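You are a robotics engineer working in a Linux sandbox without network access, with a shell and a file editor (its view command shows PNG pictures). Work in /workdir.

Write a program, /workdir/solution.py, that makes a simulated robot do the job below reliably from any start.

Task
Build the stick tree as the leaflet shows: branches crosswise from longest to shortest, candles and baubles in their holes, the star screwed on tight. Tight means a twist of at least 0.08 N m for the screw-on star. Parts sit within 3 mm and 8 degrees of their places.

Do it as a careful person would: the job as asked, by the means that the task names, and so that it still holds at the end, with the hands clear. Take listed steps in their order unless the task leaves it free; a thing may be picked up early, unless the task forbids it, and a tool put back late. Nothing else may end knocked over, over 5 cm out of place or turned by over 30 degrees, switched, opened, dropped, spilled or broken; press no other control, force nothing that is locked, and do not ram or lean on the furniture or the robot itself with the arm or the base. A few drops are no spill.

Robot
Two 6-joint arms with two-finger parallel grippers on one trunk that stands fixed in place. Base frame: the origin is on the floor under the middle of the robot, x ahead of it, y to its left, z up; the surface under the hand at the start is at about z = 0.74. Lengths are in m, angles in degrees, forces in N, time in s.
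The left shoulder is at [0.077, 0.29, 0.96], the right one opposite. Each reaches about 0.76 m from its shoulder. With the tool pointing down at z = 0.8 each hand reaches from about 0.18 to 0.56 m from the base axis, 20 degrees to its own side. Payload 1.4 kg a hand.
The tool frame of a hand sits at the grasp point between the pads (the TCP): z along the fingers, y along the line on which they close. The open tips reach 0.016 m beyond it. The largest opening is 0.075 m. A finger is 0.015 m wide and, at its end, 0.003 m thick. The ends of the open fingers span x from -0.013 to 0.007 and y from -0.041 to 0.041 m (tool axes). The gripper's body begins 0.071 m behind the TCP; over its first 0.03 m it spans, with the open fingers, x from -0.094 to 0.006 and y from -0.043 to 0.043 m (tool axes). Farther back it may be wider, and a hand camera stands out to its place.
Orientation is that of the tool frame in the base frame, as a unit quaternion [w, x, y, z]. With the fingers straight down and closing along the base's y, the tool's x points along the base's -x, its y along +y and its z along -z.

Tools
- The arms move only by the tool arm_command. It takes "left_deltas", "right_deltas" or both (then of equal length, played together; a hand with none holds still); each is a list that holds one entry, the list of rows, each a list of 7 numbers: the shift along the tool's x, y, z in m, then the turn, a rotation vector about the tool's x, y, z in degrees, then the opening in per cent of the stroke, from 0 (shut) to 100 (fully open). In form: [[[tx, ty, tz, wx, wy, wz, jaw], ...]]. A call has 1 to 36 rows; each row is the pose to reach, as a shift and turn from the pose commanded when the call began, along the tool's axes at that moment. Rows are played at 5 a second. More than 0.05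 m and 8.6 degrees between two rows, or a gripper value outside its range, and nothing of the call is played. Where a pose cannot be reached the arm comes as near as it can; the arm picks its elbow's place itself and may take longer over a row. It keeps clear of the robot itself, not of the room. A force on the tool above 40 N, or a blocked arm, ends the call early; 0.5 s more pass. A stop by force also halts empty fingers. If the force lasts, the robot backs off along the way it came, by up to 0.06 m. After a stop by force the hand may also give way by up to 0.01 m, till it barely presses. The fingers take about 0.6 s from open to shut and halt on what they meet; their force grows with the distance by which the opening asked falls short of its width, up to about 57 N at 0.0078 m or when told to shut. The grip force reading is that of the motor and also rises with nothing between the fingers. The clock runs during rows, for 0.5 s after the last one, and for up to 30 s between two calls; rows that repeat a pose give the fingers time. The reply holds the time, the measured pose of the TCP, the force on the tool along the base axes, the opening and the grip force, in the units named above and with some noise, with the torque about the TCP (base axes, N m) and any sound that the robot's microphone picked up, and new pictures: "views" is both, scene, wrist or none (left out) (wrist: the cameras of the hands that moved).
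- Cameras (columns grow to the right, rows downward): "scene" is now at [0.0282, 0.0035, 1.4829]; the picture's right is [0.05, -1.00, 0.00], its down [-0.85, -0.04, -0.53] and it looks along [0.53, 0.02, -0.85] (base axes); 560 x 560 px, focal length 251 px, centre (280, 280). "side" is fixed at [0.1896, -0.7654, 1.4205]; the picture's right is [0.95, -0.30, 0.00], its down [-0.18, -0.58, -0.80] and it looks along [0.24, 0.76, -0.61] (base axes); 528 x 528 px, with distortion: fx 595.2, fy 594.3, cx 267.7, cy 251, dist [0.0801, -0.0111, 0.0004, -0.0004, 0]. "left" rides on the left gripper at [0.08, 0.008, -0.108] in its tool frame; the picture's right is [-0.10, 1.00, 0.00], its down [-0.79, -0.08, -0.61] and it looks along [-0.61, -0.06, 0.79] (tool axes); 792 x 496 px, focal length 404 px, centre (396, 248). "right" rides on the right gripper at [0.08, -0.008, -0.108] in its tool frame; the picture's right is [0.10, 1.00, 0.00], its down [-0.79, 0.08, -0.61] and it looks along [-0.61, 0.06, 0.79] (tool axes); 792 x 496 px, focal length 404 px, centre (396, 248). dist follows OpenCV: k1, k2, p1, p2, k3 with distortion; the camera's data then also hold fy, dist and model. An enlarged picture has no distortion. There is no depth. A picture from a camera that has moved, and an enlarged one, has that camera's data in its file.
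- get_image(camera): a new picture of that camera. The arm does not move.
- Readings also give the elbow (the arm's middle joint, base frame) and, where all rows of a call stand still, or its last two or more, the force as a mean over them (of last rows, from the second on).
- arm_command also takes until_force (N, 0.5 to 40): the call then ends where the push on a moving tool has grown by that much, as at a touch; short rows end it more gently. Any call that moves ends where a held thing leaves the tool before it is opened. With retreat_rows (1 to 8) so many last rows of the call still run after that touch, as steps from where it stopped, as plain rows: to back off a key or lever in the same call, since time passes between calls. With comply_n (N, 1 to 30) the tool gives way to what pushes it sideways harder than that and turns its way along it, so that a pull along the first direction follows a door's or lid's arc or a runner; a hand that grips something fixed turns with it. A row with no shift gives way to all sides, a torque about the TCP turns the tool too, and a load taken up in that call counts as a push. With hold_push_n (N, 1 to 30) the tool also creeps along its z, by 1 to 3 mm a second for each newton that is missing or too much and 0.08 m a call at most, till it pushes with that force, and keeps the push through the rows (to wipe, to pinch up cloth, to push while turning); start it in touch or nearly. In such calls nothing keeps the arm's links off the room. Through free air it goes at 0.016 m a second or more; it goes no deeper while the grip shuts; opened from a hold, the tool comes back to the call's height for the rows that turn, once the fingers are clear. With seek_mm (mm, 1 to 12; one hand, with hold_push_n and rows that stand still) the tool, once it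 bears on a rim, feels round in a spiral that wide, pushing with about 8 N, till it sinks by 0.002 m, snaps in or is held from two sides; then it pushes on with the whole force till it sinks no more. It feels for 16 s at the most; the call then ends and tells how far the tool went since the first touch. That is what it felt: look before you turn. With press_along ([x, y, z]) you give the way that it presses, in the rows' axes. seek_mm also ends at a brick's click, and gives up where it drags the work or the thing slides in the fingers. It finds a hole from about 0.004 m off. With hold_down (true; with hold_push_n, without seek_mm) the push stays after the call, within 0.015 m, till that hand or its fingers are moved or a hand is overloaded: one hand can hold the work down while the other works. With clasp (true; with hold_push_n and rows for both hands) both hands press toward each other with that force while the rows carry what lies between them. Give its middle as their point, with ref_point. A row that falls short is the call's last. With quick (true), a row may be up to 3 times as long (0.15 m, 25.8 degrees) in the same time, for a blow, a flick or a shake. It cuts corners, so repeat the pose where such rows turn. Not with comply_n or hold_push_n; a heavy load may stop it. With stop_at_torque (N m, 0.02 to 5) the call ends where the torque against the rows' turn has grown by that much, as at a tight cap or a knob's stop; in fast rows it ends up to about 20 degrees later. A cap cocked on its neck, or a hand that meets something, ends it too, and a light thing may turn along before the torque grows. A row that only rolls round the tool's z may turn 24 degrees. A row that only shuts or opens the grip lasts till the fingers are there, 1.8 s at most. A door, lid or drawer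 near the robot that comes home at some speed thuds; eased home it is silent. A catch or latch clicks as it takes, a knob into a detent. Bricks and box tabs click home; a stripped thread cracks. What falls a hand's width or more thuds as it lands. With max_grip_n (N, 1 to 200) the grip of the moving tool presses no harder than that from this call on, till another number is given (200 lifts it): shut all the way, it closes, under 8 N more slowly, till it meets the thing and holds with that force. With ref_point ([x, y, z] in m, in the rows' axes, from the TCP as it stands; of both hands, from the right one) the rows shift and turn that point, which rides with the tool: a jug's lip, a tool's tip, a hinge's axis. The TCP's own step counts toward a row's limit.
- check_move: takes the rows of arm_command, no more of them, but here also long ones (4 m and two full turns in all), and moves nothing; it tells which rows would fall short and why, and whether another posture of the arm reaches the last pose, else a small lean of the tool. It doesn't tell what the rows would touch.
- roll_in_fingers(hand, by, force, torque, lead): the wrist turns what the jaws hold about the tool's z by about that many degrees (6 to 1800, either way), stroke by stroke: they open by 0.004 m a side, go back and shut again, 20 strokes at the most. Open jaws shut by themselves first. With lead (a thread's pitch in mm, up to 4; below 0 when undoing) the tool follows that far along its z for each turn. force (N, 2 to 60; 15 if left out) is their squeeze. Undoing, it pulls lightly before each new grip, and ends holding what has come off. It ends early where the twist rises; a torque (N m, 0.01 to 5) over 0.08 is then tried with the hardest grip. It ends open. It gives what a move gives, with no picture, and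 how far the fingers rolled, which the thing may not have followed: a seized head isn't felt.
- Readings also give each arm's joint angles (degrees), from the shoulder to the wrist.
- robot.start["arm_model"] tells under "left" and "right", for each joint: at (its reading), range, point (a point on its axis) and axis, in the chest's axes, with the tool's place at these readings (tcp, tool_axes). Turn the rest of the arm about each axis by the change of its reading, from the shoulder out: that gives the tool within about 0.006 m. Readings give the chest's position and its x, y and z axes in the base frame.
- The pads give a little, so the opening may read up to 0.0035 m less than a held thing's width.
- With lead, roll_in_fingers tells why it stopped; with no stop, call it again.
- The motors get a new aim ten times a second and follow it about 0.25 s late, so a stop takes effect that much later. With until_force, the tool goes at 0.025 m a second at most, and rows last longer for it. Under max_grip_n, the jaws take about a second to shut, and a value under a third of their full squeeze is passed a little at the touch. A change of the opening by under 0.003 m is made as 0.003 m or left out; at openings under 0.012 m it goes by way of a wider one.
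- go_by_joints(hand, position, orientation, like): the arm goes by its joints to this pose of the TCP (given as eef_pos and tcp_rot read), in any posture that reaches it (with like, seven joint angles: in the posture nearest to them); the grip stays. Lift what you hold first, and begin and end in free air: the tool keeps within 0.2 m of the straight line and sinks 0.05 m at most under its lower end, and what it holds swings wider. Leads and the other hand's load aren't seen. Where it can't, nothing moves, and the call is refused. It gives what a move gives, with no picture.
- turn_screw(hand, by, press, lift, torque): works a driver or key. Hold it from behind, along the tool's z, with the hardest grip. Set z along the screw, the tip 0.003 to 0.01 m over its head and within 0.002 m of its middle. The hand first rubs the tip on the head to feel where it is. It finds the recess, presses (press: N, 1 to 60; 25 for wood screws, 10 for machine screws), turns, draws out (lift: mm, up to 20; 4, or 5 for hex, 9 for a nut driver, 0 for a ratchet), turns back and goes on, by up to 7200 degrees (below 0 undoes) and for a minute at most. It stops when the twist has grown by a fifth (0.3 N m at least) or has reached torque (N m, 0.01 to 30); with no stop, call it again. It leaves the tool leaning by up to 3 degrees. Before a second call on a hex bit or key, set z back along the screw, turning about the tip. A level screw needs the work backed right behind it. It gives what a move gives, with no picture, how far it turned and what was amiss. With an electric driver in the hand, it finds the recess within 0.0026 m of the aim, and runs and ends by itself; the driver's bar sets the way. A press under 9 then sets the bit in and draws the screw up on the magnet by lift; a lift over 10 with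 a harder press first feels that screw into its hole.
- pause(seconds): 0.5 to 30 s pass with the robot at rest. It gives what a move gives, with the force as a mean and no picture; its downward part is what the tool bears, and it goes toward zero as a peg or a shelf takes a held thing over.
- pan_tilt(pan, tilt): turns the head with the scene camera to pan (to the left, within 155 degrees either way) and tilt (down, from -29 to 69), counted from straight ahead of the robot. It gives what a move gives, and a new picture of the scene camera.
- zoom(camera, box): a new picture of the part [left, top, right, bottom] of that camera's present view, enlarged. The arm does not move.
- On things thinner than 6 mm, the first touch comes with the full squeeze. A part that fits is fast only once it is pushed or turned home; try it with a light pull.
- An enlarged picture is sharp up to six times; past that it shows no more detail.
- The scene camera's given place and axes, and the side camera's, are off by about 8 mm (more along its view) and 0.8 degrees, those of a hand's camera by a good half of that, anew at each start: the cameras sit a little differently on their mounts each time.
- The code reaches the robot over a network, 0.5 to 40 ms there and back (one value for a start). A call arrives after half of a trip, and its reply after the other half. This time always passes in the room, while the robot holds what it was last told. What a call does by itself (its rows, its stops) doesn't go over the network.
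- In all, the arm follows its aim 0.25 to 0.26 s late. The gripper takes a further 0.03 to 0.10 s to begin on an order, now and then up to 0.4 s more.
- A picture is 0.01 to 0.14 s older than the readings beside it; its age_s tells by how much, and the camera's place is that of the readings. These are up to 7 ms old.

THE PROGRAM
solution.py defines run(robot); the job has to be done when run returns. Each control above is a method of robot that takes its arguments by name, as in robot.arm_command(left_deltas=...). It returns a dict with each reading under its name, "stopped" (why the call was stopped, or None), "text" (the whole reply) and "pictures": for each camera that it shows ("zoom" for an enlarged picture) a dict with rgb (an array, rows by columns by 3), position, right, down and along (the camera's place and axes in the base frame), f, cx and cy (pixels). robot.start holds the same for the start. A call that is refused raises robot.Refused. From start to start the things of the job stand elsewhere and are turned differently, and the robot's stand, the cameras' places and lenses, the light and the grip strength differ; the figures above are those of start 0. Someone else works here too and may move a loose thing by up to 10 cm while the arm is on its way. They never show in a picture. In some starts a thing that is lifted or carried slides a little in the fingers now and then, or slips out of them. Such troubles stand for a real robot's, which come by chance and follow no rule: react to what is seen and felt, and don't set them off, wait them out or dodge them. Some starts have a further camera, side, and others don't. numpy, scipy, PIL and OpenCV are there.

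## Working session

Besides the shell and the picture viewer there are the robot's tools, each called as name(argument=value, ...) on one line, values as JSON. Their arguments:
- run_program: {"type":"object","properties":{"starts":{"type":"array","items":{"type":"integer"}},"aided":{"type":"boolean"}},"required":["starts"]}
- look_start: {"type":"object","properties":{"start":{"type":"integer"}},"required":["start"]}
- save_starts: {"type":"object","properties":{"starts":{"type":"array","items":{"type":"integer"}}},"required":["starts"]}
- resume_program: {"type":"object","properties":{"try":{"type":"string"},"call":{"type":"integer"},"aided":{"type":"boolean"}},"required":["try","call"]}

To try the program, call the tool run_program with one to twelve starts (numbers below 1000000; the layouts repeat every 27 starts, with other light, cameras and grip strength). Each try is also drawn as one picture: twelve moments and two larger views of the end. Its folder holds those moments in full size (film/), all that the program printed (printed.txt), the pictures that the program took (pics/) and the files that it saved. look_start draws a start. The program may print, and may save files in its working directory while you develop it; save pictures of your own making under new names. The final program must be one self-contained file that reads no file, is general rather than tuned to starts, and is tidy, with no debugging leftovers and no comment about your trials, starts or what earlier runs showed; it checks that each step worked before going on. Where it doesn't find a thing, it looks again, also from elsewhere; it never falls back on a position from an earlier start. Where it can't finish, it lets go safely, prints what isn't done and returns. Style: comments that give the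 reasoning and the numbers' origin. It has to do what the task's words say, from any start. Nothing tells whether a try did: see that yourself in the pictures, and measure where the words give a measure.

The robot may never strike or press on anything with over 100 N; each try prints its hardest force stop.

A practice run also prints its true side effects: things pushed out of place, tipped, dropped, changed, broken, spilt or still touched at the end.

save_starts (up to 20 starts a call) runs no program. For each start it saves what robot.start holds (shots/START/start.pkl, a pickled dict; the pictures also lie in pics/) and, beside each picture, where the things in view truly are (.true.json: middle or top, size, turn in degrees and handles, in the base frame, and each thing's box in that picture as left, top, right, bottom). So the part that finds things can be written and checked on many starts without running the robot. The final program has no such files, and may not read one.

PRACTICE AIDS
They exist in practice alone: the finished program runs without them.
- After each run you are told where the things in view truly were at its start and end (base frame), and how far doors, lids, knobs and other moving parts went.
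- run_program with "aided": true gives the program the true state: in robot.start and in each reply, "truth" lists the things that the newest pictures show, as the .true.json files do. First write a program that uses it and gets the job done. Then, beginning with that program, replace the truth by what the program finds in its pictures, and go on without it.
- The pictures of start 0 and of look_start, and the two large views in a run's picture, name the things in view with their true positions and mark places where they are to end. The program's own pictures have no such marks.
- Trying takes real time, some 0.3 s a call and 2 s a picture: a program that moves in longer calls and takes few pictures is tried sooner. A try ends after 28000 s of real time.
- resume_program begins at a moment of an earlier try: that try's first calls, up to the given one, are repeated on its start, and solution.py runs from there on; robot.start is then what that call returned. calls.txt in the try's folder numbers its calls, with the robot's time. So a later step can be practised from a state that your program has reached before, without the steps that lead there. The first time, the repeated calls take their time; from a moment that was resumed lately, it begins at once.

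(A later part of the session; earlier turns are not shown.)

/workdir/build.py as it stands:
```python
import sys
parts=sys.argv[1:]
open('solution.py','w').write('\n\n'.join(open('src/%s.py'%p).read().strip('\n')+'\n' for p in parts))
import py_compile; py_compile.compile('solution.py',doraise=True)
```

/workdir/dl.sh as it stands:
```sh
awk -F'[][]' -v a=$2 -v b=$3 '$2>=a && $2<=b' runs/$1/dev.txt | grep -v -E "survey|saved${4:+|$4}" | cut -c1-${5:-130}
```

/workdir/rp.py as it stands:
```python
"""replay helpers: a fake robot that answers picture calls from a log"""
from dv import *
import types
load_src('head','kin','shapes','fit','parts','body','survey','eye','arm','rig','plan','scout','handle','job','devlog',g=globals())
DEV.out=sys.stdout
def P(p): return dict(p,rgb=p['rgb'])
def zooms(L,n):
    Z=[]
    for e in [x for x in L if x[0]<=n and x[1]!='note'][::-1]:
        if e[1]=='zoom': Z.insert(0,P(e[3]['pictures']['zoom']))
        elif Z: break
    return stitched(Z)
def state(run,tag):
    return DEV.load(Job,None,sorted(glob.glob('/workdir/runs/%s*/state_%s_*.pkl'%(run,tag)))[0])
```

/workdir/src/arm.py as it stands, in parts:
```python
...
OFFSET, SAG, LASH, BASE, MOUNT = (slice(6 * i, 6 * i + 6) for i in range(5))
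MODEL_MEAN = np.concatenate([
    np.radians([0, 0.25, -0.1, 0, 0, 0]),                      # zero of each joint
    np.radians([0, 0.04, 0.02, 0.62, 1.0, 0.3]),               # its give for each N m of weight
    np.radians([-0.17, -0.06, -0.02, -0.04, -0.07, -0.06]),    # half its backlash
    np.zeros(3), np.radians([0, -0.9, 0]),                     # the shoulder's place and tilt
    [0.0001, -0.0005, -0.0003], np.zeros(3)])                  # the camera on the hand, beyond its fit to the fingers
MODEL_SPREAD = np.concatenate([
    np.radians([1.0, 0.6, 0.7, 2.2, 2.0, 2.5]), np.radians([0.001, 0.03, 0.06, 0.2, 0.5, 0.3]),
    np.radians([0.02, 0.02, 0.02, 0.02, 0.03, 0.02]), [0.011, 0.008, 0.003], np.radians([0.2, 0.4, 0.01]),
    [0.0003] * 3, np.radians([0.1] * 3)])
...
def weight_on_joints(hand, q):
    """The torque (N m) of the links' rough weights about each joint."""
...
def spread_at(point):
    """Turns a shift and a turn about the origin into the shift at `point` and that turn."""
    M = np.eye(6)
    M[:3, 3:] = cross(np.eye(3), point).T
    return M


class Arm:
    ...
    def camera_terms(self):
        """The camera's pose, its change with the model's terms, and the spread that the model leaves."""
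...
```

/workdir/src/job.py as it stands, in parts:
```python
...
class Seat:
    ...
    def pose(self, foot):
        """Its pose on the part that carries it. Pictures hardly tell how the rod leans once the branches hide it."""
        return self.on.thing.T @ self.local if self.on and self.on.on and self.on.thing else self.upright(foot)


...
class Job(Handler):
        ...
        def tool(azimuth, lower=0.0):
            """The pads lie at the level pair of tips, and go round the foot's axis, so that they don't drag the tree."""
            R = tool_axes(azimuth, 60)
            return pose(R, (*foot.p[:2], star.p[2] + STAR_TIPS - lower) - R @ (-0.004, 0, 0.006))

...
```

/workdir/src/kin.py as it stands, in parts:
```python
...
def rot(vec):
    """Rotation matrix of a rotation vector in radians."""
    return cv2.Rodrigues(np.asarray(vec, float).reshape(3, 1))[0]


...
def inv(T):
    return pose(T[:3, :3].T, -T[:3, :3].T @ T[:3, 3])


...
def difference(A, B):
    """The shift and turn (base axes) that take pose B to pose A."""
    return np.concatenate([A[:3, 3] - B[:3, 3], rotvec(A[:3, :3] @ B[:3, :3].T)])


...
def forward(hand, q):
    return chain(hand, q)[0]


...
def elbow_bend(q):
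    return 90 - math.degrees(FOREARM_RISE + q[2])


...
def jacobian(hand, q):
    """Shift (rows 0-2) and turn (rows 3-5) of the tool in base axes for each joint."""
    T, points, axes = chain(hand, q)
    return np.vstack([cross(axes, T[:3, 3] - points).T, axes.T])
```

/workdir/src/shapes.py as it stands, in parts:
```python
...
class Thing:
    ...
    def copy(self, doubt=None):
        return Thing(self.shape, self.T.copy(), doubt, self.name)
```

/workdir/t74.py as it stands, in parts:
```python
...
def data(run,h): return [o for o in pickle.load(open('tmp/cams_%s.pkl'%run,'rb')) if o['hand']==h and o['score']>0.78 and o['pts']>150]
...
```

```bash
cd /workdir && export OMP_NUM_THREADS=1; cat > t75.py <<'E'
from t74 import *
import matplotlib; matplotlib.use('Agg'); import matplotlib.pyplot as plt
E
python t75.py 2>&1 | tail -1; cat > t75.py <<'E'
from t74 import *
TRUE={'2':(.449,.05),'0':(.449,0),'18':(.499,-.05),'9':(.449,-.05)}
for run,h,tag in (('025_start2','left','n9'),('025_start18','left','n9'),('025_start18','right','n9'),('025_start0','left','n9')):
    job=state(run,tag); a=job.arms[h]; Mi=pose(None,(*TRUE[run[9:]],.749))@inv(job.bench.frame); rows=[]
    print(run,h,'base in true frame',(difference(Mi@a.base@pose(None,a.shoulder),pose(None,a.shoulder))*1000).round(1))
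    for o in data(run,h):
        a.read=o['read']; a.lash=o['lash']; T=o['T']@inv(a.mount); rd=forward(h,o['read'])
        rows.append((np.linalg.norm(difference(T,a.tool())[:3]),o['n'],(difference(T,a.tool())*1000).round(1),(difference(Mi@T,rd)[:3]*1000).round(1),(difference(Mi@a.tool(),rd)[:3]*1000).round(1),rd[:3,3].round(3),round(elbow_bend(o['read']))))
    for r in sorted(rows,key=lambda r:-r[0])[:9 if run[-2:]=='t2' else 3]: print('  ',*r[1:])
    if run[-2:]=='t2':
        print('largest model errors')
        for r in sorted(rows,key=lambda r:-np.linalg.norm(r[4]))[:14]: print('  ',*r[1:],np.linalg.norm(r[3]).round(1),np.linalg.norm(r[4]).round(1))
E
python t75.py
```

```text
ModuleNotFoundError: No module named 'matplotlib'
025_start2 left base in true frame [18.9  3.1 -4.4 -1.8 -9.7 -7.3]
   450 [-17.3 -10.7  -0.    0.3   3.6 -21.8] [-14.8   1.1  -6.4] [ 2.6 11.6 -6.4] [0.55  0.044 0.953] 18
   348 [-13.2  -9.2   0.2  -1.3   6.4 -17.6] [-10.2   2.4  -3.9] [ 3.1 11.5 -4.1] [0.551 0.051 0.936] 27
   399 [-11.7  -8.5  -0.2  -1.6   9.8 -22.7] [-8.8  3.3 -4.7] [ 3.  11.7 -4.5] [0.551 0.046 0.935] 29
   569 [ -8.9  -4.8  -0.    4.6   2.2 -11.1] [-7.4  7.4 -8.1] [ 1.6 12.1 -8.1] [0.559 0.05  0.913] 32
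   509 [-7.2 -4.4 -0.1 -0.1  6.6 -9.6] [-5.1  7.9 -6.6] [ 2.1 12.2 -6.5] [0.548 0.047 0.94 ] 35
   24 [-6.7 -3.  -0.2  1.2 -1.4 -9.2] [-1.3 15.3 -7.1] [ 5.4 18.2 -6.9] [ 0.451 -0.048  0.885] 19
   844 [ -4.8  -3.8   0.5   5.8 -14.8  -2.6] [-6.2 -4.9 -2.7] [-1.5 -1.2 -3.2] [0.533 0.406 0.815] 47
   524 [-4.  -1.8 -0.3  1.1  1.5 -5.3] [-2.3 10.3 -8.6] [ 1.8 12.1 -8.3] [0.55  0.046 0.914] 41
   498 [-2.4  1.9  2.8 11.4 -1.5  9.1] [-3.4  3.1 -7.8] [ -1.    1.2 -10.6] [0.567 0.268 0.863] 72
largest model errors
   900 [-1.3  1.2  0.7  1.3 -5.1  5.2] [  5.2  15.8 -18.6] [  6.5  14.7 -19.4] [ 0.511 -0.141  0.886] 47 25.0 25.2
   798 [-1.   0.2 -0.9  1.2 -5.1  0.5] [  9.2  17.7 -15.8] [ 10.2  17.5 -14.9] [ 0.335 -0.057  0.955] 91 25.4 25.1
   751 [ 1.6  0.9 -0.6  4.1 -2.8  4.1] [ 12.8  12.9 -19.1] [ 11.1  11.9 -18.5] [ 0.539 -0.124  0.826] 50 26.4 24.6
   747 [ 1.3  0.4  0.1  3.7 -5.6  4.2] [ 11.4  13.3 -18. ] [ 10.1  12.9 -18.1] [ 0.535 -0.127  0.843] 43 25.1 24.4
   744 [-1.1  0.7 -0.1 -3.8 -4.7 -0.9] [  5.5  17.1 -15.2] [  6.6  16.4 -15.1] [0.318 0.042 0.948] 109 23.5 23.2
   160 [ 0.6  2.   0.6 -0.8 -1.   0.9] [  6.7  19.5 -13.3] [  6.1  17.5 -13.9] [ 0.384 -0.154  0.823] 71 24.5 23.2
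   16 [ 1.3  0.7 -0.2 -0.6  2.  -2.7] [  8.1  15.8 -15.6] [  6.8  15.1 -15.4] [0.413 0.01  0.876] 104 23.6 22.6
   739 [-1.8 -1.2 -1.4  1.7 -3.2 -5.7] [  4.7  14.7 -14.5] [  6.4  15.9 -13.1] [0.335 0.041 0.91 ] 112 21.2 21.6
   705 [-1.1 -0.6 -0.7 -0.3 -1.4  1. ] [  4.1  14.4 -14.3] [  5.2  15.  -13.7] [0.331 0.036 0.942] 107 20.7 21.0
   219 [ 0.2  0.5 -0.  -2.7 -1.4 -0.5] [  4.3  17.  -11.5] [  4.1  16.5 -11.5] [0.358 0.03  0.942] 88 21.0 20.5
   327 [-1.   0.4 -0.3 -0.6 -3.5 -1.2] [  3.1  15.2 -13.8] [  4.1  14.8 -13.5] [0.42  0.034 1.026] 66 20.8 20.4
   638 [-0.6 -0.6 -0.9 -0.1 -1.6 -0.5] [  4.   14.6 -13.4] [  4.6  15.2 -12.5] [0.34  0.039 0.941] 101 20.2 20.2
   24 [-6.7 -3.  -0.2  1.2 -1.4 -9.2] [-1.3 15.3 -7.1] [ 5.4 18.2 -6.9] [ 0.451 -0.048  0.885] 19 16.9 20.2
   318 [-0.7 -0.1  0.4  1.1 -5.6 -0.2] [  2.9  15.  -11.7] [  3.6  15.1 -12.1] [0.421 0.034 1.055] 57 19.2 19.7
025_start18 left base in true frame [-12.3   0.9   1.2  -1.5  -9.    1.4]
   244 [ 4.1  1.7 -2.5 -1.5  6.3  3.2] [-0.5 -1.2  0.3] [-4.6 -2.9  2.8] [0.503 0.019 1.01 ] 18
   875 [-2.1  0.5  1.2  7.5 -5.4  9.2] [-6.1 -3.7  7. ] [-4.  -4.2  5.8] [0.622 0.121 0.818] 48
   197 [ 1.3  1.3 -0.9 -0.1  1.4  4.7] [-1.   6.  -1.9] [-2.3  4.7 -1. ] [0.563 0.262 0.809] 24
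025_start18 right base in true frame [  9.7   1.5  -1.6   0.1 -11.    1.4]
   402 [ -4.8  -3.5  -1.6 -13.5   3.3  -6.8] [-3.1 -3.1 -8.4] [ 1.7  0.4 -6.8] [ 0.598 -0.081  0.936] 14
   369 [-2.5 -2.  -1.5  1.1  4.  -1.4] [ 0.9 -5.2 -8.9] [ 3.4 -3.2 -7.4] [ 0.598 -0.059  0.939] 22
   561 [-0.3 -0.6 -3.2 -2.9  3.1 -1.6] [ 0.1 -2.2 -9.5] [ 0.4 -1.5 -6.4] [ 0.549 -0.049  0.971] 29
025_start0 left base in true frame [ 10.    1.4  -1.8   2.3 -20.9  -0. ]
   560 [-7.8 -2.3 -3.8  1.3  5.6 -3.5] [ -6.7   1.3 -12.6] [ 1.1  3.7 -8.8] [0.501 0.002 1.014] 6
   678 [ -2.1   1.1   1.3   7.1 -13.7   5. ] [-1.2  6.2  2.1] [0.9 5.  0.7] [0.449 0.25  0.813] 85
   121 [-1.8 -1.8 -0.4 -1.1 -0.5 -6.9] [-1.5  3.6 -7.4] [ 0.2  5.4 -7. ] [0.452 0.061 1.013] 48
```

```bash
cd /workdir && export OMP_NUM_THREADS=1; cat > t76.py <<'E'
from t74 import *
TRUE={'2':(.449,.05),'0':(.449,0),'18':(.499,-.05),'9':(.449,-.05)}
def solve(run,h,mode,verbose=0,cap0=8,lam0=0.003,free=(1,0)):
    job=state(run,'n9' if run[-1]!='9' else 'awake'); a=job.arms[h]; M=job.bench.frame@inv(pose(None,(*TRUE[run[9:]],.749))); D=data(run,h)
    for o in D:
        a.read=o['read']; o['W']=np.linalg.cholesky(np.linalg.inv(o['cov']+a.camera_terms()[2])).T; o['w']=weight_on_joints(h,o['read'])
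    sp=MODEL_SPREAD.copy(); sp[BASE]=[.02,.02,.01,.02,.02,.03]; sp[MOUNT]=[.001]*3+[.005]*3; sp=np.r_[sp,5*free[0]+1e-6,.01*free[1]+1e-7]; mean=np.r_[MODEL_MEAN,cap0,lam0]
    def dq(x,q):
        J=jacobian(h,q); tw=spread_at(forward(h,q)[:3,3]-a.shoulder)@x[BASE]
        d=np.linalg.solve(J.T@J+x[31]**2*np.eye(6),J.T@tw); size=np.linalg.norm(d) if 'norm' in mode else abs(d).max()
        s=min(1,np.radians(x[30])/size); return d*s,s
    def true(x,o):
        q=o['read']+x[OFFSET]+x[SAG]*o['w']+x[LASH]*o['lash']
        d,s=dq(x,o['read'] if 'read' in mode else q)
        for _ in range(4 if 'true' in mode or 'enc' in mode or 'mid' in mode else 0): d,s=dq(x,(q if 'true' in mode else o['read'])+d*(.5 if 'mid' in mode else 1))
        return M@forward(h,q+d)@a.camera_mount@pose(rot(x[MOUNT][3:]),x[MOUNT][:3]),s
    wt=np.ones(len(D))
    def res(x): return np.r_[np.concatenate([w*o['W']@difference(o['T'],true(x,o)[0]) for o,w in zip(D,wt)]),(x-mean)/sp]
    x=np.r_[a.model,mean[30:]]; x[BASE]=difference(inv(M)@a.base@pose(None,a.shoulder),pose(None,a.shoulder))
    for _ in range(3):
        x=least_squares(res,x,x_scale=sp,max_nfev=5).x; chi=np.array([np.sum((o['W']@difference(o['T'],true(x,o)[0]))**2) for o in D]); wt=1/np.sqrt(1+chi/30)
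    print(run[4:],h,mode,'chi',np.percentile(chi,[50,90,100]).round(1),'sum %.0f'%(30*np.log(1+chi/30)).sum(),'B',(x[BASE]*1000).round(1),'off',np.degrees(x[:6]).round(1),'sag',np.degrees(x[7:11]).round(2),'cap %.1f lam %.4f'%tuple(x[30:]),flush=True)
    for i in np.argsort([true(x,o)[1] for o in D])[:verbose]: print('     ',D[i]['n'],'s %.2f'%true(x,D[i])[1],chi[i].round(),(difference(D[i]['T'],true(x,D[i])[0])*1000).round(1))
if __name__=='__main__':
    for mode in sys.argv[1:]: solve('025_start2','left',mode)
E
python t76.py read true mid & python t76.py read-norm enc mid-norm; wait
```

```text
start2 left read chi [ 9.2 26.1 49.8] sum 673 B [ 19.4   1.9  -6.2  -1.2 -12.4  36.5] off [-1.3 -0.1  0.2  4.8 -2.4  0.2] sag [0.03 0.06 0.19 0.7 ] cap 8.5 lam 0.0030
start2 left read-norm chi [ 9.  25.3 50.4] sum 675 B [ 19.4   1.9  -6.3  -1.3 -12.5  36.2] off [-1.3 -0.1  0.2  4.8 -2.4  0.2] sag [0.03 0.06 0.17 0.67] cap 10.6 lam 0.0030
start2 left true chi [ 13.8  37.7 164.1] sum 918 B [ 18.    3.   -7.1  -3.5 -13.4  23.6] off [-0.6  0.1  0.4  4.7 -2.3  0.2] sag [0.03 0.08 0.24 0.92] cap 8.7 lam 0.0030
start2 left enc chi [ 12.6  37.1 103.5] sum 908 B [ 18.1   3.4  -7.6  -3.6 -15.6  24. ] off [-0.6  0.2  0.3  4.8 -2.2  0.1] sag [0.03 0.06 0.23 0.63] cap 8.6 lam 0.0030
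start2 left mid chi [11.2 27.8 53.1] sum 745 B [ 19.    2.9  -6.9  -2.4 -14.1  29.7] off [-1.   0.   0.2  4.8 -2.3  0.2] sag [0.03 0.05 0.21 0.65] cap 8.7 lam 0.0030
start2 left mid-norm chi [11.1 28.1 53.8] sum 744 B [ 19.    2.9  -7.   -2.5 -14.2  29.3] off [-1.   0.   0.2  4.8 -2.3  0.2] sag [0.03 0.05 0.19 0.62] cap 10.7 lam 0.0030
```

```bash
cd /workdir && export OMP_NUM_THREADS=1; cat > t77.py <<'E'
from t76 import *
if sys.argv[1]=='a':
    solve('025_start2','left','read',9,free=(1,1),lam0=0.01)
    solve('025_start2','right','read',2,free=(1,1),lam0=0.01)
    solve('025_start0','left','read',3,free=(1,1),lam0=0.01)
else:
    solve('025_start18','left','read',3,free=(1,1),lam0=0.01)
    solve('025_start18','right','read',3,free=(1,1),lam0=0.01)
    solve('025_start0','right','read',2,free=(1,1),lam0=0.01)
E
python t77.py a > tmp/a.txt & python t77.py b; wait; cat tmp/a.txt
```

```text
start18 left read chi [ 4.7 12.9 22.1] sum 329 B [-11.9   0.8   1.4  -0.5 -10.5  -9.6] off [ 0.5  0.1  0.1 -2.7  0.5  2.1] sag [0.04 0.01 0.33 1.03] cap 8.2 lam 0.0117
      244 s 0.70 3.0 [ 0.6  0.5 -0.6 -1.2  1.7  0.2]
      197 s 0.74 12.0 [-0.5  0.2  0.4  0.8 -3.6  1.9]
      20 s 0.90 6.0 [-0.7 -0.7  0.   0.  -1.3  1.6]
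start18 right read chi [  5.8  17.1 118.4] sum 430 B [ 10.5   1.6  -3.7   0.5 -12.9  10.1] off [-0.4 -0.  -0.1  2.4 -0.9  0.5] sag [0.05 0.02 0.39 0.84] cap 8.9 lam 0.0015
      402 s 0.54 118.0 [  0.3   0.    2.4 -13.3  -2.6  -1.5]
      369 s 0.82 5.0 [ 0.5 -0.3 -0.4  1.1  1.8  0.6]
      106 s 0.88 8.0 [-0.4  0.3 -0.8  0.7 -0.2  0.1]
start0 right read chi [  4.1  11.1 316.2] sum 302 B [ -8.8  -0.4   1.8   2.6 -12.6   5.7] off [ 0.1  0.1 -0.4 -2.6 -1.3 -1.9] sag [0.04 0.   0.39 0.93] cap 8.0 lam 0.0099
      29 s 1.00 5.0 [ 0.7 -0.5 -1.   0.8 -0.3 -0.1]
      31 s 1.00 3.0 [-0.4  0.3 -0.  -0.1  1.6 -0.1]
start2 left read chi [ 9.2 26.3 49.5] sum 673 B [ 19.5   1.8  -6.2  -1.1 -12.3  37.1] off [-1.4 -0.1  0.2  4.8 -2.4  0.2] sag [0.03 0.06 0.19 0.7 ] cap 8.5 lam 0.0054
      450 s 0.41 17.0 [ 0.7  1.1 -0.4 -0.3 -2.2  0.8]
      348 s 0.58 6.0 [ 0.1 -0.7 -0.3 -1.3  2.1 -1.5]
      399 s 0.62 23.0 [ 1.4 -1.  -0.7 -1.5  6.  -8.2]
      569 s 0.72 10.0 [ 0.4  0.7  0.3  4.3  0.  -0.1]
      509 s 0.80 16.0 [-0.  -0.5 -0.1 -0.2  5.1 -1.7]
      24 s 0.82 6.0 [-0.1 -0.6 -0.4 -0.1  0.6 -0.9]
      844 s 0.86 13.0 [ -3.3  -1.3  -1.7   3.7 -15.8   1.9]
      524 s 0.89 5.0 [ 0.3  0.2 -0.3  1.3  1.4 -0.7]
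      191 s 0.96 31.0 [ 1.4 -0.4  0.8  2.7 -3.3 -3.3]
start2 right read chi [   8.1   17.4 1434.6] sum 607 B [  2.2  -4.1  -1.4  -5.8 -15.6  -5. ] off [-0.1  0.5  0.2  0.7  1.7 -3. ] sag [0.03 0.02 0.46 0.86] cap 8.0 lam 0.0105
      29 s 1.00 5.0 [ 0.7  0.1  0.8 -2.4  2.4  1.3]
      31 s 1.00 3.0 [0.2 0.2 0.1 0.6 1.5 0.6]
start0 left read chi [ 6.5 26.  44.4] sum 597 B [ 10.1   1.7  -3.    2.3 -22.5  13.6] off [-1.4  0.5 -0.3  2.1  1.2  0.1] sag [0.04 0.01 0.39 0.97] cap 8.0 lam 0.0109
      560 s 0.59 6.0 [-0.1 -0.6  0.2  1.6 -1.3  1.1]
      556 s 0.96 1.0 [ 0.1 -0.2  0.1  0.7  0.7  0.1]
      12 s 1.00 15.0 [ 1.   0.2 -0.7  0.8 -0.   0.9]
```

```bash
cd /workdir && export OMP_NUM_THREADS=1
sh dl.sh 025_start2 827 940 "travel|settle" 110 | head -40; sh dl.sh 025_start18 1112 1135 "travel|settle" 110; python lh.py 025_start2 1.8 6 60 844 846 852 861 887 916 939 962 1048; cp tmp/a.png tmp/b.png;  python lh.py 025_start18 1.8 6 60 1112 1123 1135 1155; python - <<'E'
import cv2,numpy as np
a=cv2.imread('/workdir/tmp/a.png'); b=cv2.imread('/workdir/tmp/b.png'); b[216:432,648:]=a[:216,216:864]; cv2.imwrite('/workdir/tmp/a.png',b)
E
```

```text
[827] left candle 0.94 74 [ -0.2  -0.6   0.6  -8.8 -19.2  -0.2] foot [  2.3  -0.1  -0.1  -0.1   0.1 -19.3]
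[834] examine bauble [ 0.597 -0.284  0.748] 0.39 13 up 1.00 True
[838] examine bauble [ 0.597 -0.284  0.748] 0.25 8 up 1.00 True
[841] examine bauble [ 0.597 -0.284  0.748] 0.18 19 up 1.00 True
[842] fetch bauble 14 left cost 7.0 play 0.008 0.004 hold [-10.   0.  27.] [ 0.94  0.   -0.34]
[844] pick bauble score 0.82 seen 22 moved 0.0041 5.4 up 0.20
[846] pick bauble score 0.80 seen 22 moved 0.0008 0.9 up 0.20
[849] at grip [-1.2 -1.  -0.8] opening 0.0345 asked 0.035
[850] gripped 0.017 0.019
[852]    held bauble 0.72 -40 [  -2.1   -0.1   -4.2   -0.8 -238.2   -4. ]
[852] lifted 0.84 16 grip off [  -2.2   -0.3   -4.4    0.2 -235.8   -0.4]
[852] TROUBLE the bauble sits badly in the fingers
[853]    held bauble 0.67 -40 [ -0.1  -0.1  -0.2   0.6 -13.5   5.4]
[856]    held bauble 0.57 -40 [ 0.   0.2 -0.   0.1  0.8  0.7]
[856] carried bauble score 0.70 slid 0.0001 0.1 cost 1.8 play 0.008
[861] put down bauble score 0.33 off 0.0000 0.0 
[868] examine bauble [ 0.596 -0.284  0.748] 0.13 23 up 1.00 True
[871] examine bauble [ 0.596 -0.284  0.748] 0.12 17 up 1.00 True
[875] examine bauble [ 0.596 -0.284  0.748] 0.14 19 up 1.00 True
[878] examine bauble [ 0.372 -0.099  0.751] 0.64 25 up 0.29 True
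[882] examine bauble [ 0.372 -0.099  0.751] 0.48 22 up 0.29 False
[885] examine bauble [ 0.37  -0.098  0.751] 0.82 17 up 0.29 False
[885] fetch bauble 14 right cost 8.3 play 0.004 0.004 hold [-12.   1.  21.] [ 1.    0.   -0.09]
[887] pick bauble score 0.66 seen 26 moved 0.0074 8.6 up 0.25
[887] TROUBLE the bauble lies otherwise than it seemed
[894] examine bauble [0.378 0.209 0.746] 1.00 21 up 1.00 False
[897] examine bauble [ 0.61  -0.185  0.739] 0.64 22 up 1.00 False
[900] examine bauble [ 0.613 -0.188  0.737] 0.79 14 up 1.00 False
[903] examine bauble [ 0.379 -0.088  0.751] 0.83 23 up 0.29 False
[905] examine bauble [ 0.596 -0.284  0.748] 0.31 13 up 1.00 True
[909] examine bauble [ 0.596 -0.284  0.748] 0.19 21 up 1.00 True
[913] examine bauble [ 0.596 -0.284  0.748] 0.24 19 up 1.00 True
[914] fetch bauble 14 right cost 4.1 play 0.008 0.008 hold [-11.   0.  26.] [ 0.87  0.   -0.5 ]
[916] pick bauble score 0.76 seen 25 moved 0.0231 59.8 up 0.30
[916] TROUBLE the bauble lies otherwise than it seemed
[923] examine bauble [0.378 0.208 0.745] 0.93 21 up 1.00 False
[926] examine bauble [ 0.607 -0.187  0.741] 0.70 22 up 1.00 False
[928] examine bauble [ 0.379 -0.088  0.748] 0.75 24 up 0.33 False
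[930] examine bauble [ 0.596 -0.284  0.748] 0.21 13 up 1.00 True
[933] examine bauble [ 0.596 -0.284  0.748] 0.25 8 up 1.00 True
[1112] put down bauble score 0.92 off 0.0096 0.6 
[1118] examine bauble [ 0.415 -0.136  0.751] 0.89 27 up 0.25 True
[1121] examine bauble [ 0.415 -0.141  0.751] 0.87 22 up 0.25 False
[1121] shift bauble left [ 0.415 -0.141  0.751] [0.439 0.146 0.749] 
[1123] pick bauble score 0.63 seen 24 moved 0.0000 0.0 up 0.25
[1123] TROUBLE the bauble is not where it was
[1130] examine bauble [ 0.414 -0.137  0.752] 0.88 27 up 0.25 True
[1133] examine bauble [ 0.415 -0.139  0.751] 0.89 20 up 0.25 False
[1133] shift bauble left [ 0.415 -0.139  0.751] [0.434 0.07  0.749] 
[1135] pick bauble score 0.59 seen 22 moved 0.0000 0.0 up 0.25
[1135] TROUBLE the bauble is not where it was
```

View /workdir/tmp/a.png

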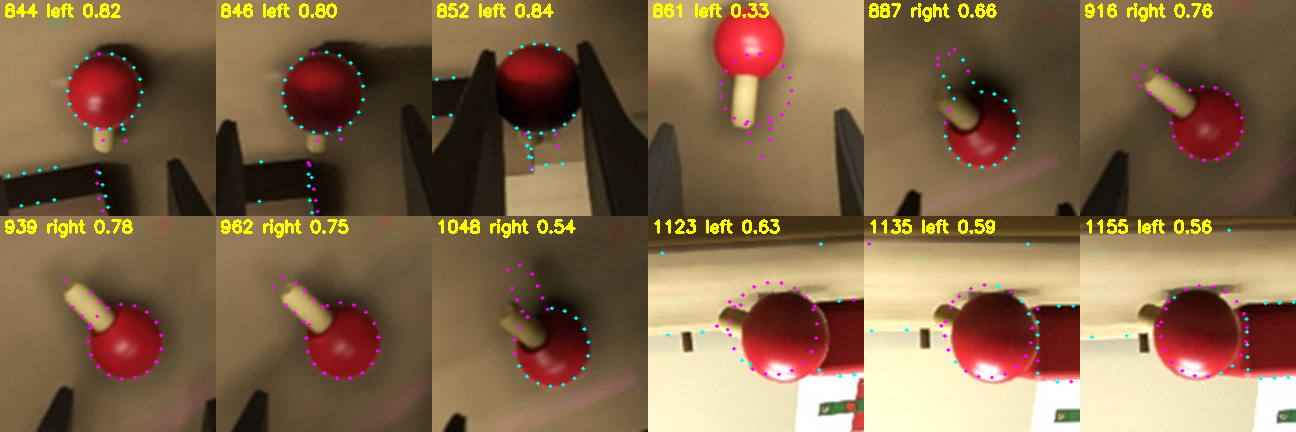

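```bash
cd /workdir && wc -l src/*.py && cat b.sh
```

```text
   198 src/arm.py
   165 src/body.py
    55 src/devlog.py
    14 src/eye.py
   261 src/fit.py
   273 src/handle.py
    14 src/head.py
   355 src/job.py
   157 src/kin.py
   150 src/parts.py
   173 src/plan.py
   253 src/rig.py
   166 src/scout.py
   176 src/shapes.py
   252 src/survey.py
    22 src/x1.py
    38 src/x2.py
    65 src/x3.py
    13 src/x4.py
    25 src/x5.py
     9 src/x6.py
    38 src/x7.py
    29 src/x8.py
    48 src/x9.py
    27 src/x_base.py
    13 src/xa.py
    23 src/xb.py
  3012 total
python build.py head kin shapes fit parts body survey eye arm rig plan scout handle job devlog "$@"
```

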